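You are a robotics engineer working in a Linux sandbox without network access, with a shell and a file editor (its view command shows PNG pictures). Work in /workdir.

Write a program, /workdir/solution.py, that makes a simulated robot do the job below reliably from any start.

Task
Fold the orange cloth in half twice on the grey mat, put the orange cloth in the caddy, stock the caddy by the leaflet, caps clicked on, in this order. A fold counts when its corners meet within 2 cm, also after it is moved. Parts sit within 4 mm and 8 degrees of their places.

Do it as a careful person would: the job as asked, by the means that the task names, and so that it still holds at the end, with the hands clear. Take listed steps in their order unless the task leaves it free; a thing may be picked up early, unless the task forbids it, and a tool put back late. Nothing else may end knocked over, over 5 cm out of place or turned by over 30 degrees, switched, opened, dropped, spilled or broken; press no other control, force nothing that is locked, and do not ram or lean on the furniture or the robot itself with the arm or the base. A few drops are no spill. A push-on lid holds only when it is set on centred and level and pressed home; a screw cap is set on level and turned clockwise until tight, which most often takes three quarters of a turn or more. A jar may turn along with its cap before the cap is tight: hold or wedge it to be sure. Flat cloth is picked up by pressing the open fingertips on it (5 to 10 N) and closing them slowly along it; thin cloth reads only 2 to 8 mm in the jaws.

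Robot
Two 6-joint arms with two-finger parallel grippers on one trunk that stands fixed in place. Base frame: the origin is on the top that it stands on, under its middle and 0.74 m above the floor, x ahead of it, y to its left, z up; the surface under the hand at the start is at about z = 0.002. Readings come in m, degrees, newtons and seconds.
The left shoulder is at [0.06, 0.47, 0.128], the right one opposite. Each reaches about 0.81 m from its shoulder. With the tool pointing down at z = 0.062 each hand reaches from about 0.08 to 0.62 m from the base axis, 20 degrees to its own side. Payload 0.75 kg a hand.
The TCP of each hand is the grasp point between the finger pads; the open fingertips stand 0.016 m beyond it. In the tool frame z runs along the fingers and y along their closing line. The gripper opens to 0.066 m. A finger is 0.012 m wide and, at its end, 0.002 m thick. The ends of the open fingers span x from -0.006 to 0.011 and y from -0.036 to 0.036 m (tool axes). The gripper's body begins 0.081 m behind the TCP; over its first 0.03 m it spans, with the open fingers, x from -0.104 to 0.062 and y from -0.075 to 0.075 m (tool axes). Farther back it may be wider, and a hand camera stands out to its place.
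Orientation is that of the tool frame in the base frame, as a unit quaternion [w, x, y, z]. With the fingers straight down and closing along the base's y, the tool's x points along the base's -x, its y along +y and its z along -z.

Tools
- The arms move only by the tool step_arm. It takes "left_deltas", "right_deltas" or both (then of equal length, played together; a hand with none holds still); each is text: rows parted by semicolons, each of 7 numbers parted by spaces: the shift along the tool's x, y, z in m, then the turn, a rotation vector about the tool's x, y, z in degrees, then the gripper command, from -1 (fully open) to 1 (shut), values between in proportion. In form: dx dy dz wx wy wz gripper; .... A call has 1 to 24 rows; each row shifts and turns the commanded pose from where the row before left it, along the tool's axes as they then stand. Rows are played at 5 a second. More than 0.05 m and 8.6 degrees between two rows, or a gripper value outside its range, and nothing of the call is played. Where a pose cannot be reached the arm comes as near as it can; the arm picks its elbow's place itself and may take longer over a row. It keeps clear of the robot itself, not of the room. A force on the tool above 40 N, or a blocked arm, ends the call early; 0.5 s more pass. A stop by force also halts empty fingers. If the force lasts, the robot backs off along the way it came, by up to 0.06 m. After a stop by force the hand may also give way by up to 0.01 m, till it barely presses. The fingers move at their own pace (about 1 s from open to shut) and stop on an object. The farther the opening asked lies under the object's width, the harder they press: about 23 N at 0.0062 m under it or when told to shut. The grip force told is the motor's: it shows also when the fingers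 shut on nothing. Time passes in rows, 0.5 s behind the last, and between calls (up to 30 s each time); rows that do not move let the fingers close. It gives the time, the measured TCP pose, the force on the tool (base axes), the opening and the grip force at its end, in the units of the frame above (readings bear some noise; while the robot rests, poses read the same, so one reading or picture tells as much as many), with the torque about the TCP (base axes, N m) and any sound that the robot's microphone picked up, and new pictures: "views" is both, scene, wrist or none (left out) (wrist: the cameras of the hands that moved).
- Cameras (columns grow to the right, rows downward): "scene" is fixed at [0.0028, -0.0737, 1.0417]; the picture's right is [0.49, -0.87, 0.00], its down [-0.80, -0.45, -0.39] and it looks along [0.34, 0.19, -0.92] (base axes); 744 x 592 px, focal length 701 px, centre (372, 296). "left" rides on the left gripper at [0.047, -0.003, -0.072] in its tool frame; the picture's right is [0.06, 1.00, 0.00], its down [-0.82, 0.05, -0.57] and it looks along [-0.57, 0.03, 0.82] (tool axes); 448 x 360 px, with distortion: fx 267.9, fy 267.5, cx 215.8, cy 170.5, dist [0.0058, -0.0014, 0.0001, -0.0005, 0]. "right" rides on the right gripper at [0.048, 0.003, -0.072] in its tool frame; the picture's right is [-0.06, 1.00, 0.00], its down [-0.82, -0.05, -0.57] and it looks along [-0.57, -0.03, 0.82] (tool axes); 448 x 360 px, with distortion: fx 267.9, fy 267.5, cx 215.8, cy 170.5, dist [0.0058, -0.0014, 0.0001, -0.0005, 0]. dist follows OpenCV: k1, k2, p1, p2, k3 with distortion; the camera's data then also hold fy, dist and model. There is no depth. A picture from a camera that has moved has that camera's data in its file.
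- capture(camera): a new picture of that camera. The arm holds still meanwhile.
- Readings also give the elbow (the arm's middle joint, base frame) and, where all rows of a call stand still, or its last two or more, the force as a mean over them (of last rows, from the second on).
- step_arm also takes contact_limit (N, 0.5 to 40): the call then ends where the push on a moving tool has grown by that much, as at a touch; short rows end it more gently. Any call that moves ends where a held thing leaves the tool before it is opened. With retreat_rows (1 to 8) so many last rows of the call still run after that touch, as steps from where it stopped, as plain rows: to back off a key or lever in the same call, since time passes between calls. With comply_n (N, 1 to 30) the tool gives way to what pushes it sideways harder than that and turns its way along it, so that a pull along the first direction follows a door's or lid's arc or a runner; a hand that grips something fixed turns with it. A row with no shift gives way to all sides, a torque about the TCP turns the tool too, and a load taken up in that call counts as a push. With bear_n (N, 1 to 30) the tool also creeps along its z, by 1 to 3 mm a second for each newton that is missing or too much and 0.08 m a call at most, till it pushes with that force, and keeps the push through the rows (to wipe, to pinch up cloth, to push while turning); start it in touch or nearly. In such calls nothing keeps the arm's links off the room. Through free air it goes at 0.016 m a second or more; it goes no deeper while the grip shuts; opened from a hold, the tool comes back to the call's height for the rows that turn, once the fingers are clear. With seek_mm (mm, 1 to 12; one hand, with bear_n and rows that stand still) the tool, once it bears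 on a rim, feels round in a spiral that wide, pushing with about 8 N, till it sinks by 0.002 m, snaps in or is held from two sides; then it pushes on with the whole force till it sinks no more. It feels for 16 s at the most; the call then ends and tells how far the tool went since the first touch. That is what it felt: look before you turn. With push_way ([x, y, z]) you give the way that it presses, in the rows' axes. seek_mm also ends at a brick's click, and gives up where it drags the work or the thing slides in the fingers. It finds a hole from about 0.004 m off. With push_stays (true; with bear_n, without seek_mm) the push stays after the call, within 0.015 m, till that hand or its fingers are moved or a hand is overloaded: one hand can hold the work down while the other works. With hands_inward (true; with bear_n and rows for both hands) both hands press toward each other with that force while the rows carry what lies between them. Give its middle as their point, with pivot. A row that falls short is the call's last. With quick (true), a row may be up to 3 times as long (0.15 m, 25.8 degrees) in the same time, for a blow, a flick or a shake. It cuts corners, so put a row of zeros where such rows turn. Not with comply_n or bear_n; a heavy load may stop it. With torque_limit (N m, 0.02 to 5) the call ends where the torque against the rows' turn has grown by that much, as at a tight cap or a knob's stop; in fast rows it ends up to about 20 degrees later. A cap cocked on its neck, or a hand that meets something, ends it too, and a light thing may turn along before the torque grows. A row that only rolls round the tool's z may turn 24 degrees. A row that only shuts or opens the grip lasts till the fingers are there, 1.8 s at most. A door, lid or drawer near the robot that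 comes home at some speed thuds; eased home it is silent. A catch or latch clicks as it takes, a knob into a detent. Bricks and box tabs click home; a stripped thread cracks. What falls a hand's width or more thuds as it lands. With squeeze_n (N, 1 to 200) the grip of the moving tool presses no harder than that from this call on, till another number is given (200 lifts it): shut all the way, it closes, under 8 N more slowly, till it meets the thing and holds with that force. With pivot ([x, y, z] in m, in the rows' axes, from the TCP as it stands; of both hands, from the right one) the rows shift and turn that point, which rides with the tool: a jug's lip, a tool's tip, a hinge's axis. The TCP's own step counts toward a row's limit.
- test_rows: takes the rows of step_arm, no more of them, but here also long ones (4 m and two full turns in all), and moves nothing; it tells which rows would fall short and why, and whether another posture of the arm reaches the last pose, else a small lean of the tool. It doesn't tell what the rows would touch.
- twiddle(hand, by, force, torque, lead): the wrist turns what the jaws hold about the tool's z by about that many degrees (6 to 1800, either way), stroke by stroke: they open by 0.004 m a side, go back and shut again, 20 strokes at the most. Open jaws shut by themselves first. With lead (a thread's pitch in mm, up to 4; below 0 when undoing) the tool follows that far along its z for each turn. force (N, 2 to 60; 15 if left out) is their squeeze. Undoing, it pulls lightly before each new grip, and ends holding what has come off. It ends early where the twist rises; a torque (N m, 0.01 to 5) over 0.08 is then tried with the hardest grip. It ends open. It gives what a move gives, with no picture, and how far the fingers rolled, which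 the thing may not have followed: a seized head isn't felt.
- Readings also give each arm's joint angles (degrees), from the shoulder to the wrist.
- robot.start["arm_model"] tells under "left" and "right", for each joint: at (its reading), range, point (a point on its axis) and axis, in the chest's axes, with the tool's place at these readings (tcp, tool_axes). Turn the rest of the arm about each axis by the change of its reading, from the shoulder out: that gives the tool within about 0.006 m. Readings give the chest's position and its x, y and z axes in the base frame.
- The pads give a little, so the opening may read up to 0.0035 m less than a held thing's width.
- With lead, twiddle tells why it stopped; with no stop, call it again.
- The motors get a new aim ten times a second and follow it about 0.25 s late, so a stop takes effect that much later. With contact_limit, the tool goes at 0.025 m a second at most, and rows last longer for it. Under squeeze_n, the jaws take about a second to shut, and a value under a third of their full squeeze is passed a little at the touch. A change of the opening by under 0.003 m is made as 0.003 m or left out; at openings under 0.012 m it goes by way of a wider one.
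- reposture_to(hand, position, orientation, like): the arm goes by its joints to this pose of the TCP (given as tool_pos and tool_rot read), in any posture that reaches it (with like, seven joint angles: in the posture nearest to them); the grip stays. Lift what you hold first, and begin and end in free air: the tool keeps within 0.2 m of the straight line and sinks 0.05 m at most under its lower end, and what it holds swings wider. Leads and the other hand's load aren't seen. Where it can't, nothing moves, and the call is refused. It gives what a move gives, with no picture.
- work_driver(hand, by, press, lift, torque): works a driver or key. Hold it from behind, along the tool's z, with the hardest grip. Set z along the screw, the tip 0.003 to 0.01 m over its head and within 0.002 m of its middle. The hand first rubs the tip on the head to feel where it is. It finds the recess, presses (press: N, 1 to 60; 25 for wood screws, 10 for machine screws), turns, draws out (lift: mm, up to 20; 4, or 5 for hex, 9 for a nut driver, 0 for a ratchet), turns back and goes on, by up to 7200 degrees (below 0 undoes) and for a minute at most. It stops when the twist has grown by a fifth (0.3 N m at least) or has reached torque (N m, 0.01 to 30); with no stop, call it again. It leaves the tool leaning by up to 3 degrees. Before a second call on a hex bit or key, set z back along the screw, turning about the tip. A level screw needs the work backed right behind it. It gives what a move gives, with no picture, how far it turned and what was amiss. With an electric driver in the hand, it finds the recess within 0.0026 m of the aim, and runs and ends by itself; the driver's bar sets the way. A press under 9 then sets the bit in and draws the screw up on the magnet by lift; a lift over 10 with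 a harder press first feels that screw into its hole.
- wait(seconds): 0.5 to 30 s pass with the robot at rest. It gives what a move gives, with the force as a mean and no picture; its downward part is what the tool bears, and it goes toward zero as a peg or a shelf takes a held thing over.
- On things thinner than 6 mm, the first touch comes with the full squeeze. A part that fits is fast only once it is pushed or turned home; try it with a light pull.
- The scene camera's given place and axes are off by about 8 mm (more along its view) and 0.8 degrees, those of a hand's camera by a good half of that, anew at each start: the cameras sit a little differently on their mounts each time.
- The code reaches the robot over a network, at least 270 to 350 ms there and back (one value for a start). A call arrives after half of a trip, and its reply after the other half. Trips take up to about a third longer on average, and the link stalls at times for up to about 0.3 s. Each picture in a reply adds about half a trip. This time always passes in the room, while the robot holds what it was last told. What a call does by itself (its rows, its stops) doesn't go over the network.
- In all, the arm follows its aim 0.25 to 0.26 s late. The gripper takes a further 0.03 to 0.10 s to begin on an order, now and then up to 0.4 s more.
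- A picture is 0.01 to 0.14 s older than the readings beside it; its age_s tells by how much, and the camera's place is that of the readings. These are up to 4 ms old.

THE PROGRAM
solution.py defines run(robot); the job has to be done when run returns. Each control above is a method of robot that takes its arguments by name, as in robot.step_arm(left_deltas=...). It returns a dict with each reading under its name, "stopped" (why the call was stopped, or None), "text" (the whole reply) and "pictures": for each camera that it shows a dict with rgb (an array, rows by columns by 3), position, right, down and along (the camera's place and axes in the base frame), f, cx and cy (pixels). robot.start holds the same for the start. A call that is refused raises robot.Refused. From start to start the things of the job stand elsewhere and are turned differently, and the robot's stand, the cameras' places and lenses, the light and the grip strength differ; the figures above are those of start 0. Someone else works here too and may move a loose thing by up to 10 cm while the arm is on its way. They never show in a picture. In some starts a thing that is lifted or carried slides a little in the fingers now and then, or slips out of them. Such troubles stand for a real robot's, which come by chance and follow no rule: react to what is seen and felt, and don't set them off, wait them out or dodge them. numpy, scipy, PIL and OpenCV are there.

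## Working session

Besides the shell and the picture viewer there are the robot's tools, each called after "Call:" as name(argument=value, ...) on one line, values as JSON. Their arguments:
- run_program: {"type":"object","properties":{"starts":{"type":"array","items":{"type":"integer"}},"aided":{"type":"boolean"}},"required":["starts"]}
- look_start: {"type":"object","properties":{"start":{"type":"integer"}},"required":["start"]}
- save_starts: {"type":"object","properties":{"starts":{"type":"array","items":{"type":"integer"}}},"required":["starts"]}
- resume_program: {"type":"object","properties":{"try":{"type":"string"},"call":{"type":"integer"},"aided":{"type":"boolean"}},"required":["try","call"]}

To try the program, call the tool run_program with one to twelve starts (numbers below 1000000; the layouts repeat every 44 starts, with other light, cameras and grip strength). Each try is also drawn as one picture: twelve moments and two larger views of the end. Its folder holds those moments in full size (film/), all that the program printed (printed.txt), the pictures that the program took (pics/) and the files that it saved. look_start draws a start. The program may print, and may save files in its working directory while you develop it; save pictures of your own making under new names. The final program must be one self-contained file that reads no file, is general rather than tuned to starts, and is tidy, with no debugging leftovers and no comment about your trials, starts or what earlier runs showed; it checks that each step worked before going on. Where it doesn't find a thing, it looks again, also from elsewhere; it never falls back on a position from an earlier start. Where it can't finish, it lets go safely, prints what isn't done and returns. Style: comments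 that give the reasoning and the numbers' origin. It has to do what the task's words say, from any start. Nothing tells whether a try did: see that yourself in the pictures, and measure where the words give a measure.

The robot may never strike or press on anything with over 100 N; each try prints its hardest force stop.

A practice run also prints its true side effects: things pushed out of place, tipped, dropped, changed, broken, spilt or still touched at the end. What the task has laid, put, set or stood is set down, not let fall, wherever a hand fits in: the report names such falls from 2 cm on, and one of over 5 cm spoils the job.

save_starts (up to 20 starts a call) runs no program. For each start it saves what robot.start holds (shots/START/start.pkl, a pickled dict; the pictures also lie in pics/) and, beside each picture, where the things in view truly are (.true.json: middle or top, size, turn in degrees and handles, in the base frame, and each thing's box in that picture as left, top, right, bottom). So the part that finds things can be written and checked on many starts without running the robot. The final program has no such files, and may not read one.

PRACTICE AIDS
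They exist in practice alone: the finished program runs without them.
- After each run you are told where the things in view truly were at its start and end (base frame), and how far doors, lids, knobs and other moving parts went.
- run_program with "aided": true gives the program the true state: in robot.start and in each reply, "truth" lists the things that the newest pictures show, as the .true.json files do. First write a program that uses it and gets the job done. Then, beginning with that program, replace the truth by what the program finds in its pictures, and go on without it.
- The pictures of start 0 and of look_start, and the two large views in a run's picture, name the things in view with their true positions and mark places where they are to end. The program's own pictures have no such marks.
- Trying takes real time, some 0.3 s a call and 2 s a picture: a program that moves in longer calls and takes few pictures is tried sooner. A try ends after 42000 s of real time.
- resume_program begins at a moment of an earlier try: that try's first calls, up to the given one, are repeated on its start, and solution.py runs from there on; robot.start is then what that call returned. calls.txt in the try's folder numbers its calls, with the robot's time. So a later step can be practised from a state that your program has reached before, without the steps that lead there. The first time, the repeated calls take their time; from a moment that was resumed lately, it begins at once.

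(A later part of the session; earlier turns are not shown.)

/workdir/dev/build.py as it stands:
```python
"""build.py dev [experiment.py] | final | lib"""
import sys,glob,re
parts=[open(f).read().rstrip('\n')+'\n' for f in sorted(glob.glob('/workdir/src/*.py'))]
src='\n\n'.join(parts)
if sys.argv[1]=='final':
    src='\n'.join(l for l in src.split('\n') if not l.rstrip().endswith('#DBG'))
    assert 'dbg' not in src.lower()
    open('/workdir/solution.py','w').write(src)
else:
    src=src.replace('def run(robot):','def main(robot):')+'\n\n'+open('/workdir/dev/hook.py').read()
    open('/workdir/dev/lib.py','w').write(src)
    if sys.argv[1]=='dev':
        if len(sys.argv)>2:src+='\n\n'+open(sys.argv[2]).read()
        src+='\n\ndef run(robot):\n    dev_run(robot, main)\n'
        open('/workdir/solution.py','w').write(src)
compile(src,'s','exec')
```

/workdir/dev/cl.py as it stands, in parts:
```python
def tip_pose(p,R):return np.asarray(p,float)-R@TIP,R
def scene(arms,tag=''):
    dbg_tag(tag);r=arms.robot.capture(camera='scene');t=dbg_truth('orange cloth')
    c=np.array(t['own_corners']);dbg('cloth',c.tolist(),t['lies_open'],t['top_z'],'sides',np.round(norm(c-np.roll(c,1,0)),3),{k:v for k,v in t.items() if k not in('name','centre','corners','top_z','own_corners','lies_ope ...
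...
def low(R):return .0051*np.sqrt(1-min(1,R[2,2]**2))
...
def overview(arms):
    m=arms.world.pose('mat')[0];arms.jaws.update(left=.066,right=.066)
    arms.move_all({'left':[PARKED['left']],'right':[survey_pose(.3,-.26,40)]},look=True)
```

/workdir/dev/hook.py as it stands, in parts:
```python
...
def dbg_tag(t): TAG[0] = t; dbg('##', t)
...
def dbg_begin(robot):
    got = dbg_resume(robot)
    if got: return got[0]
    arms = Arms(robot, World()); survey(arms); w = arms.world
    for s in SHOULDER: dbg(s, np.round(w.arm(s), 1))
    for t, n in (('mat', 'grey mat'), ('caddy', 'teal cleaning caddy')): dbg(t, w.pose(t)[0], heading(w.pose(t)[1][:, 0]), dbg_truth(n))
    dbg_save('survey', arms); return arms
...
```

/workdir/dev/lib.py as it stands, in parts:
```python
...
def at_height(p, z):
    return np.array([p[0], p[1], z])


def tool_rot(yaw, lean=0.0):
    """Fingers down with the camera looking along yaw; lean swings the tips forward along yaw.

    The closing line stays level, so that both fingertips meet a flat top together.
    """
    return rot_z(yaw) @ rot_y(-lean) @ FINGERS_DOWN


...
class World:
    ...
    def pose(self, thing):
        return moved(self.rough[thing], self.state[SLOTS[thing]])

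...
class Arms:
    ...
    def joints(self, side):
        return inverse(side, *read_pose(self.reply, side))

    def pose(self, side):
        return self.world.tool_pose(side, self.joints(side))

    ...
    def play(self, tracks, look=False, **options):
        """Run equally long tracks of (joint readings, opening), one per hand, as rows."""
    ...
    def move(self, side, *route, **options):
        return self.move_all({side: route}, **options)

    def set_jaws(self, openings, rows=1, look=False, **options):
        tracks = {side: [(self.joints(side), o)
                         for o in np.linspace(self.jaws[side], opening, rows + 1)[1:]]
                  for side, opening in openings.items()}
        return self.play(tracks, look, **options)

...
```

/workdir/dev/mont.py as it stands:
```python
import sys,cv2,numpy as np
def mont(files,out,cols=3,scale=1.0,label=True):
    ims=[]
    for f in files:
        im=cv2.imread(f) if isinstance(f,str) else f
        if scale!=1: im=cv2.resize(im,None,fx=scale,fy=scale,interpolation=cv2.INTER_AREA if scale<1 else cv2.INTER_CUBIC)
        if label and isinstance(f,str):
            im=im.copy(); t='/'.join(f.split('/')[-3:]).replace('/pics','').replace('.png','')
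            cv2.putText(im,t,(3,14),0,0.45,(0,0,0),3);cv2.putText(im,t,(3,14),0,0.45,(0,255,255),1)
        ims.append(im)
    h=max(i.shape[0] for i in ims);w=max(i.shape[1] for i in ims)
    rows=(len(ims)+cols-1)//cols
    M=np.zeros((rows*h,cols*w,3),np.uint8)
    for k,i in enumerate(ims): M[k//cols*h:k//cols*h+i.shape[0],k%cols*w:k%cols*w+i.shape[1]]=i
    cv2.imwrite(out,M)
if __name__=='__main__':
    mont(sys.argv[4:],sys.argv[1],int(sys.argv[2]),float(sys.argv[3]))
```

```bash
cd /workdir; cut -c1-200 runs/010_start0/dbg.txt; python dev/logv.py 010_start0 1-40 6 0.65
```

```text
resumed /workdir/runs/009_start0/state_flat_45.pkl 0.001000000000000112
## begin
cloth [[0.476, -0.02, 0.003], [0.457, -0.275, 0.008], [0.266, -0.255, 0.009], [0.244, -0.008, 0.01]] 0.83 0.02 sides [0.232 0.256 0.192 0.248] {}
  2  148 l n15 [ 0.4652 -0.0277  0.0863] e [ 1.1  2.2  3.3  0.5 -0.3  0. ] F [-7.2, 6.7, 0.0] op 0.0204 0.0  
  2  148 r n15 [ 0.4456 -0.2634  0.0831] e [ 0.5 -0.4  2.2 -0.  -0.2  0.1] F [1.4, 0.1, 2.4] op 0.0201 0.1  
  3  149 l n4 [ 0.467  -0.0314  0.0408] e [ 2.9 -1.4  2.6 -0.1 -0.3 -0. ] F [1.3, -1.0, 1.9] op 0.0204 0.0  
  3  149 r n4 [ 0.4461 -0.2629  0.0364] e [ 1.1  0.1  0.5  0.  -0.2  0.1] F [0.4, 0.7, 2.3] op 0.0201 0.0  
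  4  151 l n4 [ 0.4639 -0.0307  0.0182] e [-0.  -0.6  0.1 -0.3  0.3  0.2] F [1.7, -0.5, 2.6] op 0.0204 0.0  
  4  151 r n4 [ 0.4443 -0.2622  0.0158] e [-0.6  0.8 -0.1  0.1  0.3  0. ] F [0.5, 1.1, 3.3] op 0.0201 0.0  
  5  152 l n2 [ 0.4635 -0.0299  0.0146] e [-0.4  0.1 -1.5 -0.   0.1 -0.2] F [-1.5, 0.2, 2.3] op 0.0204 0.1  
  5  152 r n2 [ 0.445  -0.2633  0.0136] e [ 0.1 -0.2 -0.2 -0.2  0.2  0. ] F [0.7, 0.2, 1.1] op 0.0201 0.0  
  6  154 l n2 [ 0.4635 -0.0297  0.012 ] e [-0.5  0.3  1.9  0.1  0.  -0.2] F [1.7, -0.7, 2.2] op 0.0204 0.0  
  6  154 r n2 [ 0.4456 -0.2634  0.0077] e [ 0.5 -0.4 -0.1 -0.1 -0.3 -0.2] F [1.0, 0.3, 1.7] op 0.0201 0.1  
  7  156 l n6 [ 0.4652 -0.0314  0.0083] e [ 1.6 -1.6 -3.8 -0.4 -0.4  0.3] F [-2.2, 3.5, 8.9] op 0.0201 0.8 {'bear_n': 5, 'push_way': [0.6146, 0.0007, 0.7888]} 
  8  157 l n2 [ 0.4622 -0.0349  0.009 ] e [-3.  -3.3  0.6 -0.5  0.2  0.1] F [-3.6, 2.5, 5.6] op 0.0017 19.9 {'bear_n': 5, 'push_way': [0.6146, 0.0007, 0.7888]} 
  9  159 r n6 [ 0.4458 -0.2634  0.0048] e [ 0.8  0.1 -2.   0.4 -0.2 -0.3] F [-1.5, -2.4, 10.3] op 0.0207 1.4 {'bear_n': 5, 'push_way': [0.1709, 0.0043, 0.9853]} 
 10  166 r n2 [ 0.4446 -0.2621  0.0048] e [-1.1  1.2 -0.   0.2  0.2  0. ] F [-2.1, -1.6, 6.7] op 0.0 1.4 {'bear_n': 5, 'push_way': [0.1709, 0.0043, 0.9853]} 
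 11  168 l n5 [ 0.4606 -0.031   0.0193] e [-1.6  3.7 -9.3  1.2  0.3 -0.1] F [1.5, -1.3, -4.1] op 0.0017 19.0  
 11  168 r n5 [ 0.4435 -0.2632  0.0221] e [-1.1 -1.  -2.7 -0.4  0.2  0.5] F [0.5, -0.1, -3.5] op 0.0 0.1  
## lift
cloth [[0.464, -0.027, 0.015], [0.457, -0.275, 0.007], [0.266, -0.255, 0.008], [0.254, -0.006, 0.009]] 0.83 0.022 sides [0.211 0.248 0.192 0.249] {}
 13  172 l n13 [ 0.3523 -0.0255  0.0987] e [ 2.7  0.6  1.6 -0.3 -0.4  0. ] F [6.0, -7.0, -0.8] op 0.0017 19.4  
 13  172 r n13 [ 0.3366 -0.2631  0.0967] e [ 0.1  0.9 -0.3 -0.1 -0.  -0.3] F [4.4, 3.4, 1.1] op 0.0 0.0  
## top
cloth [[0.355, -0.021, 0.094], [0.457, -0.235, 0.007], [0.267, -0.257, 0.007], [0.254, -0.006, 0.009]] 0.65 0.101 sides [0.133 0.253 0.191 0.251] {}
 15  176 l n12 [ 0.2504 -0.0301  0.0604] e [11.  -7.2 25.9 -2.9 -1.7  0.4] F [3.2, -2.7, 25.1] op 0.0017 19.6  
 15  176 r n12 [ 0.2338 -0.2648  0.0358] e [ 2.   0.1  1.8  0.3 -0.3  0.2] F [0.4, -0.2, 2.7] op 0.0 0.0  
## down
cloth [[0.254, -0.023, 0.056], [0.435, -0.189, 0.007], [0.267, -0.257, 0.005], [0.254, -0.006, 0.009]] 0.53 0.063 sides [0.05  0.25  0.181 0.251] {}
 17  178 l n7 [ 0.2499 -0.0349  0.0645] e [ 14.2 -11.8  51.8  -4.6  -2.6   0.7] F [-0.2, 1.8, 5.3] op 0.0017 19.4  ['stopped in row 4 (left hand): the force on the tool passed its limit at 47 N (the r
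 17  178 r n7 [ 0.2284 -0.2662  0.0231] e [ 0.6 -1.  11.2 -0.7  0.4 -0. ] F [-0.1, -0.9, -2.9] op 0.0 0.1  ['stopped in row 4 (left hand): the force on the tool passed its limit at 47 N (the readings 
## down2
cloth [[0.254, -0.029, 0.06], [0.435, -0.189, 0.007], [0.267, -0.257, 0.005], [0.254, -0.006, 0.009]] 0.53 0.067 sides [0.056 0.247 0.181 0.251] {}
 19  180 l n1 [ 0.2489 -0.0355  0.0652] e [-0.9 -0.6  0.6 -0.2  0.3 -0.2] F [-0.4, 0.5, 0.5] op 0.0248 0.0  
 19  180 r n1 [ 0.229  -0.266   0.0235] e [ 0.5  0.1  0.4  0.2 -0.1  0.1] F [0.3, 0.4, -2.4] op 0.0252 0.0  
 20  182 l n4 [ 0.2502 -0.034   0.0946] e [ 1.2  1.4 -0.5  0.5 -0.   0.3] F [0.2, -0.9, -3.4] op 0.0248 0.1  
 20  182 r n4 [ 0.2304 -0.265   0.0566] e [ 1.3  0.8  3.1  0.5 -0.6  0.1] F [-0.2, 0.9, -3.3] op 0.0252 0.1  
 21  184 l n6 [ 0.2493 -0.0339  0.1943] e [-0.9  0.1 -0.3 -0.2 -0.1 -0.3] F [1.4, -1.4, -3.6] op 0.0248 0.0  
 21  184 r n6 [ 0.2307 -0.2655  0.1558] e [ 0.2 -0.5 -0.8 -0.1 -0.2 -0.5] F [0.9, -0.1, -3.1] op 0.0252 0.1  
 22  188 l n15 [0.2958 0.3615 0.254 ] e [-2.   1.   0.  -0.9  0.1  0.5] F [1.8, -1.4, -0.8] op 0.066 0.0  
 22  188 r n15 [ 0.2971 -0.2633  0.2569] e [1.4 0.2 2.1 0.4 0.3 0.2] F [-4.2, -2.9, -3.7] op 0.0656 0.1  
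saved fold1 67 188.1
## end
cloth [[0.256, -0.006, 0.029], [0.435, -0.189, 0.007], [0.267, -0.257, 0.005], [0.248, -0.006, 0.007]] 0.53 0.033 sides [0.023 0.257 0.181 0.252] {}
24
```

View /workdir/dev/v/a.png

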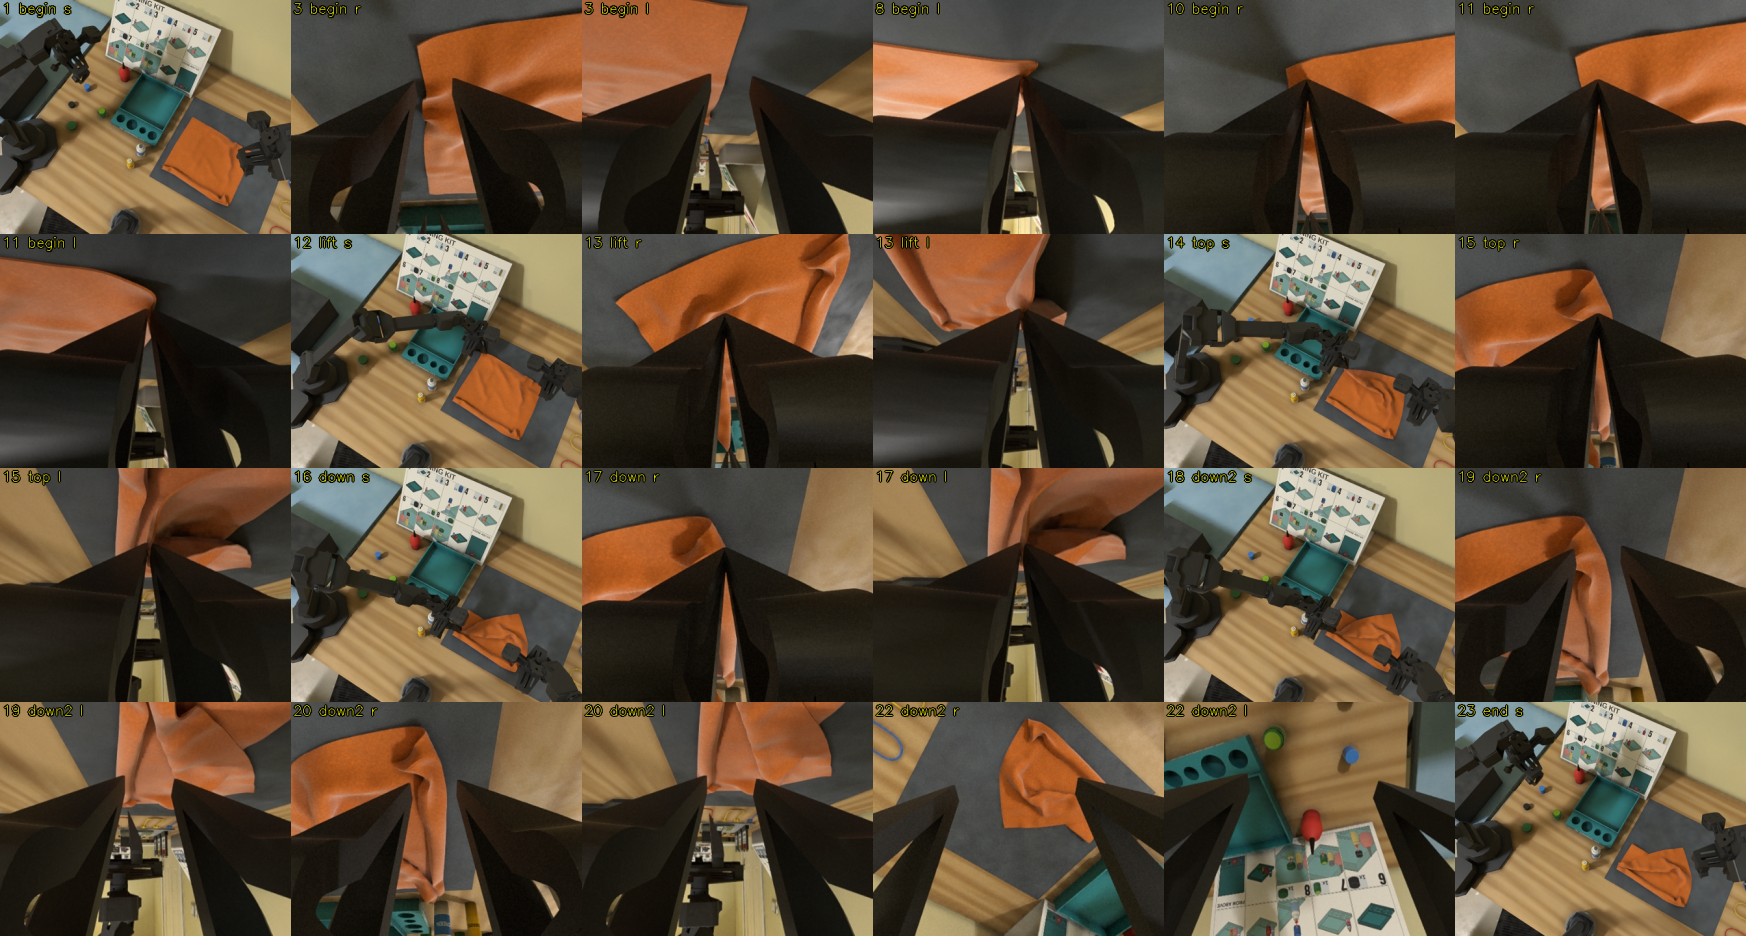

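```bash
cd /workdir; cat > dev/x5.py <<'E'
exec(open('/workdir/dev/cl.py').read())
def trial(arms,p,R,opening,mode,force=5,tag=''):
    s='right';dbg_tag(tag)
    up=lambda h:tip_pose(at_height(p,h+low(R)),R)
    arms.jaws[s]=opening
    arms.move(s,up(.05),up(.018),step=.02,rest=1);arms.move(s,up(.007),step=.01,rest=1)
    way=(-arms.pose(s)[1][2]).round(4).tolist()
    arms.play({s:[(arms.joints(s),opening)]*4},bear_n=force,push_way=way)
    q=arms.joints(s)
    if mode=='one':ok=arms.play({s:[(q,0)]},bear_n=force,push_way=way)
    if mode=='plain':ok=arms.play({s:[(q,0)]})
    if mode=='sq':ok=arms.play({s:[(q,0)]*8},bear_n=force,push_way=way,squeeze_n=7)
    arms.set_jaws({s:0},squeeze_n=200)
    arms.move(s,up(.025),step=.01,look=True)
    arms.move(s,up(.009),step=.01);arms.set_jaws({s:opening+.01});arms.move(s,up(.04),look=True)
def main(robot):
    arms=dbg_begin(robot);w=arms.world
    c,mid=scene(arms,'begin');R=tool_rot(90,0)
    for p,o,mode in(((.40,-.22),.03,'one'),((.40,-.15),.02,'one'),((.40,-.08),.03,'plain'),((.33,-.08),.03,'sq'),((.33,-.15),.04,'one'),((.33,-.22),.025,'plain')):
        trial(arms,p,R,o,mode,tag=f'{o} {mode}')
    c,mid=scene(arms,'edge')
    for f,o,off in((.25,.03,.008),(.5,.03,0),(.75,.04,.012)):
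        trial(arms,c[0]+(c[1]-c[0])*f-[off,0,0],R,o,'one',tag=f'edge {o} {off}')
    overview(arms);scene(arms,'end')
E
python dev/build.py dev dev/x5.py
```

```text
(no output)
```

Call:
resume_program(try="009_start0", call=45, aided=true)

```text
start 0: the program ran to its end; ended at 305 s after 85 calls; force stops 0; side effects: none; picture: runs/011_start0/film.png
truly, at the start (base frame, m): orange cloth middle [0.381, -0.173, 0.019], its own corners [[0.276, -0.209, 0.003], [0.348, -0.218, 0.003], [0.462, -0.253, 0.005], [0.412, -0.032, 0.004]], 42% lying open; grey mat top [0.375, -0.195, 0.002], turned -90.0 degrees; caddy top [0.446, 0.15, 0.004], turned -90.0 degrees; white spray bottle middle [0.246, 0.084, 0.048], turned -31.0 degrees; red air blower middle [0.496, 0.309, 0.059], turned -15.0 degrees; yellow swab tube middle [0.184, 0.092, 0.039], turned -4.0 degrees; green putty pot middle [0.306, 0.296, 0.022], turned 154.0 degrees; blue bottle cap middle [0.372, 0.416, 0.015], turned -125.0 degrees; black tube cap middle [0.277, 0.429, 0.009], turned 158.0 degrees; green pot lid middle [0.203, 0.375, 0.008], turned 68.0 degrees; teal cleaning caddy middle [0.415, 0.15, 0.017], turned -90.0 degrees; leaflet middle [0.644, 0.235, 0.133], turned -90.0 degrees
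truly, at the end (base frame, m): orange cloth middle [0.352, -0.15, 0.008], its own corners [[0.48, -0.025, 0.003], [0.422, -0.266, 0.004], [0.287, -0.255, 0.008], [0.273, -0.014, 0.009]], 67% lying open; grey mat top [0.375, -0.195, 0.002], turned -90.0 degrees; caddy top [0.446, 0.15, 0.004], turned -90.0 degrees; white spray bottle middle [0.246, 0.084, 0.048], turned -31.0 degrees; red air blower middle [0.496, 0.309, 0.059], turned -15.0 degrees; yellow swab tube middle [0.184, 0.092, 0.039], turned -4.0 degrees; green putty pot middle [0.306, 0.296, 0.022], turned 154.0 degrees; blue bottle cap middle [0.372, 0.416, 0.015], turned -125.0 degrees; black tube cap middle [0.277, 0.429, 0.009], turned 158.0 degrees; green pot lid middle [0.203, 0.375, 0.008], turned 68.0 degrees; teal cleaning caddy middle [0.415, 0.15, 0.017], turned -90.0 degrees; yellow data lead middle [0.33, -0.503, 0.002]; red data lead middle [0.233, -0.503, 0.002]; blue data lead middle [0.427, -0.503, 0.002]; leaflet middle [0.644, 0.235, 0.133], turned -90.0 degrees
```

```bash
cd /workdir; grep -E "##|bear|squeeze|stopped" runs/011_start0/dbg.txt | sed -E "s/ e \[[^]]*\]//; s/, 'push_way[^]]*\]//" | cut -c1-170; python dev/logv.py 011_start0 2-100 6 0.65 right
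```

```text
## begin
## 0.03 one
  4  151 r n4 [ 0.3995 -0.2201  0.0035] F [-2.1, -2.0, 15.6] op 0.0299 0.1 {'bear_n': 5} 
  5  157 r n1 [ 0.3997 -0.2188  0.0036] F [0.3, 0.6, 7.7] op 0.0031 1.8 {'bear_n': 5} 
  6  158 r n1 [ 0.3997 -0.2189  0.0036] F [-0.9, 0.6, 8.9] op 0.0031 2.4 {'squeeze_n': 200} 
## 0.02 one
 13  169 r n4 [ 0.4002 -0.1504  0.0035] F [-2.8, -2.3, 15.0] op 0.0201 0.2 {'bear_n': 5} 
 14  170 r n1 [ 0.4001 -0.1491  0.0036] F [1.3, 1.5, 5.7] op 0.0065 12.8 {'bear_n': 5} 
 15  171 r n1 [ 0.4001 -0.1491  0.0036] F [1.4, 2.0, 5.2] op 0.0065 12.7 {'squeeze_n': 200} 
## 0.03 plain
 22  182 r n4 [ 0.4002 -0.0804  0.0035] F [-1.1, -1.3, 15.2] op 0.0299 0.7 {'bear_n': 5} 
 24  189 r n1 [ 0.4011 -0.0789  0.0036] F [-3.3, -3.8, 10.2] op 0.0037 6.5 {'squeeze_n': 200} 
## 0.03 sq
 31  200 r n4 [ 0.3308 -0.0804  0.0034] F [-1.5, -2.6, 16.2] op 0.0303 0.4 {'bear_n': 5} 
 32  205 r n8 [ 0.329  -0.0795  0.0037] F [-2.0, -2.9, 7.3] op 0.0024 8.4 {'bear_n': 5, 'squeeze_n': 7} 
 33  206 r n1 [ 0.329  -0.0795  0.0037] F [-1.7, -2.3, 6.8] op 0.0024 8.5 {'squeeze_n': 200} 
## 0.04 one
 40  217 r n4 [ 0.328  -0.1506  0.0038] F [-3.9, -4.3, 10.2] op 0.0398 0.0 {'bear_n': 5} 
 41  219 r n1 [ 0.3279 -0.1483  0.0038] F [0.4, 0.2, 4.8] op 0.0082 14.0 {'bear_n': 5} 
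 42  220 r n1 [ 0.328  -0.1483  0.0038] F [0.2, -0.2, 4.8] op 0.0082 14.2 {'squeeze_n': 200} 
## 0.025 plain
 49  231 r n4 [ 0.3297 -0.2192  0.0038] F [-2.2, -1.0, 14.8] op 0.0252 0.7 {'bear_n': 5} 
 51  238 r n1 [ 0.328  -0.2167  0.0035] F [-3.3, -1.4, 12.5] op 0.0007 4.6 {'squeeze_n': 200} 
 52  240 r n4 [ 0.3304 -0.2238  0.0203] F [0.3, 0.3, 0.7] op 0.0 0.1  ['stopped in row 4 (right hand): the held thing left the tool; the commanded pose is now the measure
## edge
## edge 0.03 0.008
 59  251 r n4 [ 0.4406 -0.0866  0.0035] F [0.9, 1.2, 13.7] op 0.0299 0.2 {'bear_n': 5} 
 60  257 r n1 [ 0.4421 -0.0883  0.0037] F [0.3, 0.6, 6.2] op 0.0014 1.1 {'bear_n': 5} 
 61  258 r n1 [ 0.4421 -0.0883  0.0037] F [0.7, -0.5, 5.0] op 0.0014 0.9 {'squeeze_n': 200} 
 62  260 r n4 [ 0.4382 -0.0858  0.0168] F [3.7, 2.2, 0.4] op 0.0 18.4  ['stopped in row 3 (right hand): the held thing left the tool; the commanded pose is now the measur
## edge 0.03 0
 68  270 r n4 [ 0.4425 -0.1504  0.0036] F [-1.3, -0.8, 15.2] op 0.0292 0.1 {'bear_n': 5} 
 69  276 r n1 [ 0.4446 -0.1517  0.0037] F [-2.6, -3.2, 7.6] op 0.0024 6.3 {'bear_n': 5} 
 70  277 r n1 [ 0.4446 -0.1517  0.0037] F [-1.4, -2.8, 7.2] op 0.0024 6.1 {'squeeze_n': 200} 
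## edge 0.04 0.012
 77  289 r n4 [ 0.4303 -0.2152  0.0037] F [0.8, 0.7, 11.0] op 0.0394 0.1 {'bear_n': 5} 
 78  294 r n1 [ 0.4299 -0.2152  0.0035] F [3.9, 1.9, 7.6] op 0.0034 1.8 {'bear_n': 5} 
 79  295 r n1 [ 0.4299 -0.2152  0.0035] F [3.4, 1.9, 7.8] op 0.0034 2.4 {'squeeze_n': 200} 
## end
19
```

View /workdir/dev/v/a.png

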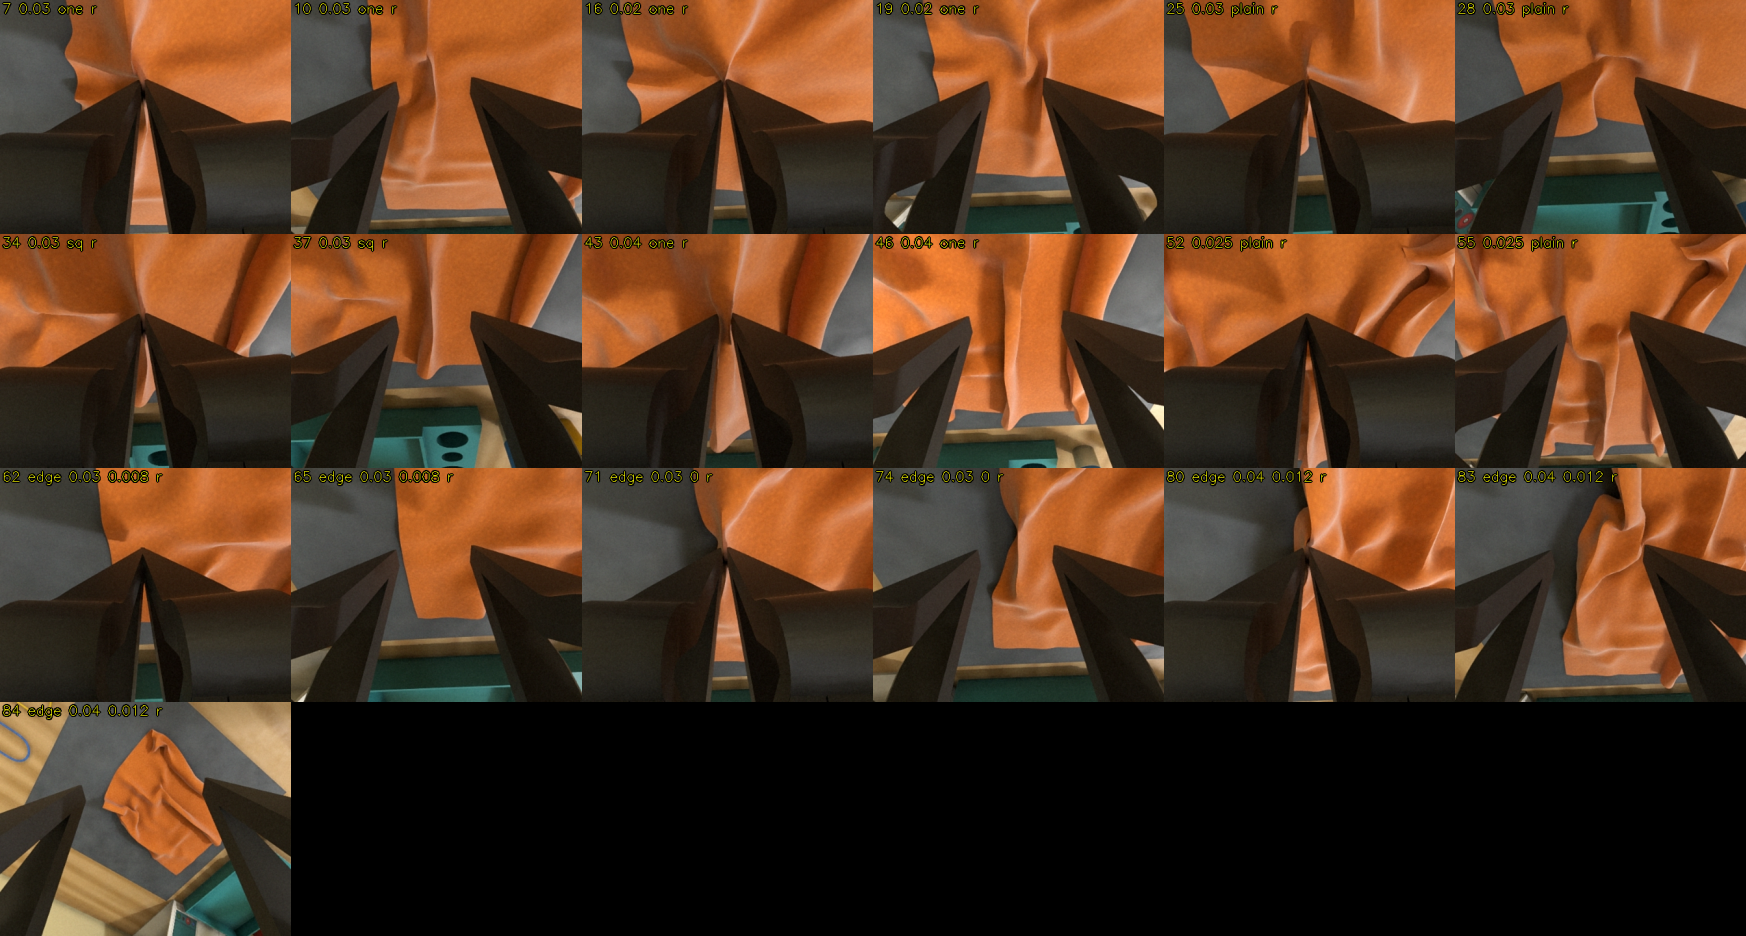

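```bash
cd /workdir; ls; wc -l src/*.py dev/*.py; cat src/a_kin.py
```

```text
dev
pics
runs
shots
solution.py
src
start0
   170 src/a_kin.py
   451 src/b_view.py
   181 src/c_arm.py
    95 dev/base.py
    16 dev/build.py
   103 dev/cal1.py
    35 dev/cal2.py
    34 dev/cal3.py
    43 dev/cal4.py
    32 dev/cl.py
    25 dev/col.py
    40 dev/fing.py
    17 dev/fr.py
    21 dev/fr2.py
    31 dev/fr3.py
    58 dev/hook.py
   866 dev/lib.py
    25 dev/logv.py
    17 dev/mont.py
    44 dev/replay.py
    28 dev/t1.py
     8 dev/t2.py
     4 dev/t3.py
    22 dev/t4.py
    16 dev/x1.py
    16 dev/x2.py
    17 dev/x3.py
    15 dev/x4.py
    24 dev/x5.py
  2454 total
"""Fold a cloth twice, lay it in the caddy and stock the caddy as its leaflet shows.

Lengths are in m and angles in degrees. Poses are (position, rotation matrix) in the base frame.
"""
import itertools

import cv2
import numpy as np
from scipy import ndimage
from scipy.optimize import least_squares
from scipy.spatial.transform import Rotation


class Trouble(Exception):
    """A step that cannot be finished."""


# ---------------------------------------------------------------------------------------------
# Geometry and kinematics
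# ---------------------------------------------------------------------------------------------

UP = np.array([0.0, 0.0, 1.0])
FINGERS_DOWN = np.diag([-1.0, 1.0, -1.0])

# The chain of robot.start["arm_model"] with all joints at zero: a turning base, shoulder, elbow
# and a wrist whose three axes meet in one point.
SHOULDER = {"left": np.array([0.06, 0.47, 0.128]), "right": np.array([0.06, -0.47, 0.128])}
UPPER_ARM = np.array([0.0595, 0.0, 0.3])
FOREARM = 0.3
WRIST_TO_TCP = 0.2
JOINT_RANGE = np.array([[-175, 175], [-104, 70], [2, 178], [-175, 175], [-105, 126], [-175, 175]])

# The gripper. The middle of the fingertips' end lies 0.016 beyond the TCP and, as they span x
# from -0.006 to 0.011, a little to the camera's side.
FULL_OPENING = 0.066
TIP = np.array([0.0023, 0.0, 0.016])
CAMERA_AT = np.array([0.047, 0.0, -0.072])
CAMERA_LOOKS = np.array([-0.573, 0.0, 0.819])


def rot_y(angle):
    c, s = np.cos(np.radians(angle)), np.sin(np.radians(angle))
    return np.array([[c, 0, s], [0, 1, 0], [-s, 0, c]])


def rot_z(angle):
    c, s = np.cos(np.radians(angle)), np.sin(np.radians(angle))
    return np.array([[c, -s, 0], [s, c, 0], [0, 0, 1]])


def rot(vector):
    """The matrix of a rotation vector."""
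    return cv2.Rodrigues(np.radians(np.asarray(vector, float)))[0]


def rotvec(matrix):
    return Rotation.from_matrix(matrix).as_rotvec(degrees=True)


def norm(v):
    return np.linalg.norm(v, axis=-1)


def unit(v):
    return v / (norm(v)[..., None] + 1e-12)


def heading(v):
    return np.degrees(np.arctan2(v[1], v[0]))


def toward(angle):
    """The level unit vector with this heading."""
    return rot_z(angle)[:, 0]


def wrap(angle, period=360):
    return (angle + period / 2) % period - period / 2


def at_height(p, z):
    return np.array([p[0], p[1], z])


def tool_rot(yaw, lean=0.0):
    """Fingers down with the camera looking along yaw; lean swings the tips forward along yaw.

    The closing line stays level, so that both fingertips meet a flat top together.
    """
    return rot_z(yaw) @ rot_y(-lean) @ FINGERS_DOWN


def forward(side, q):
    """TCP position and rotation at joint angles q, with each joint's point and axis."""
    base = rot_z(q[0])
    upper = base @ rot_y(q[1])
    fore = upper @ rot_y(q[2])
    rolled = fore @ rot_z(q[3])
    bent = rolled @ rot_y(q[4])
    tool = bent @ rot_z(q[5])
    elbow = SHOULDER[side] + upper @ UPPER_ARM
    wrist = elbow + fore[:, 2] * FOREARM
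    points = np.array([SHOULDER[side], SHOULDER[side], elbow, wrist, wrist, wrist])
    axes = np.array([UP, base[:, 1], upper[:, 1], fore[:, 2], rolled[:, 1], bent[:, 2]])
    return wrist + tool[:, 2] * WRIST_TO_TCP, tool, points, axes


def inverse(side, p, R):
    """Joint angles for a TCP pose, elbow up and wrist bent down. Out of reach: arm straight."""
    wrist = p - R[:, 2] * WRIST_TO_TCP - SHOULDER[side]
    upper = norm(UPPER_ARM)
    offset = np.degrees(np.arctan2(UPPER_ARM[0], UPPER_ARM[2]))
    cos_bend = (wrist @ wrist - upper ** 2 - FOREARM ** 2) / (2 * upper * FOREARM)
    bend = np.arccos(np.clip(cos_bend, -1, 1))
    slant = np.arctan2(norm(wrist[:2]), wrist[2])
    slant -= np.arctan2(FOREARM * np.sin(bend), upper + FOREARM * np.cos(bend))
    q = [heading(wrist), np.degrees(slant) - offset, np.degrees(bend) + offset]
    M = (rot_z(q[0]) @ rot_y(q[1] + q[2])).T @ R
    return np.array(q + [heading(M[:, 2]), np.degrees(np.arccos(np.clip(M[2, 2], -1, 1))),
                         heading([-M[2, 0], M[2, 1]])])


def reachable(side, p, R, margin=6):
    """The margin covers the joints' zero errors. A nearly straight elbow or wrist is shunned,
    since there small steps of the tool ask for large turns of the joints."""
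    q = inverse(side, p, R)
    inside = np.all(q > JOINT_RANGE[:, 0] + margin) and np.all(q < JOINT_RANGE[:, 1] - margin)
    return bool(inside and q[2] > 28 + margin and q[4] > 15 and abs(q[3]) < 100)


def jacobian(side, q):
    """TCP shift (m) and turn (rad) for one radian of each joint."""
    p, _, points, axes = forward(side, q)
    return np.hstack([np.cross(axes, p - points), axes]).T


def gravity_torque(side, q):
    """The joints' load from rough link masses; only its run with the posture matters."""
    _, R, points, axes = forward(side, q)
    elbow, wrist = points[2], points[3]
    links = [(2, 0.8, (SHOULDER[side] + elbow) / 2), (3, 0.6, (elbow + wrist) / 2),
             (5, 0.5, wrist + R[:, 2] * 0.07), (6, 0.1, wrist + R @ [-0.06, 0, 0.1])]
    torque = np.zeros(6)
    for joints, mass, centre in links:
        arm = centre - points[:joints]
        torque[:joints] += 9.81 * mass * (arm[:, 0] * axes[:joints, 1] - arm[:, 1] * axes[:joints, 0])
    return torque


def between(side, start, end, fractions):
    """Poses on the straight way. The tool rolls the way round that its last joint allows."""
    (p0, R0), (p1, R1) = start, end
    swing, roll = swing_and_roll(side, start, end)
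    return [(p0 + (p1 - p0) * t, rot(swing * t) @ R0 @ rot_z(roll * t)) for t in fractions]


def swing_and_roll(side, start, end):
    R0, R1 = start[1], end[1]
    axis = np.cross(R0[:, 2], R1[:, 2])
    swing = unit(axis) * np.degrees(np.arctan2(norm(axis), R0[:, 2] @ R1[:, 2]))
    roll = heading(((rot(swing) @ R0).T @ R1)[:, 0])
    by_joint = inverse(side, *end)[5] - inverse(side, *start)[5]
    return swing, roll + 360 * np.round((by_joint - roll) / 360)


def looking_at(target, yaw, lean, height):
    """The TCP pose at this height whose camera has the target in the middle of its picture."""
    R = tool_rot(yaw, lean)
    ray, offset = R @ CAMERA_LOOKS, R @ CAMERA_AT
    return target - ray * (height + offset[2] - target[2]) / -ray[2] - offset, R
```

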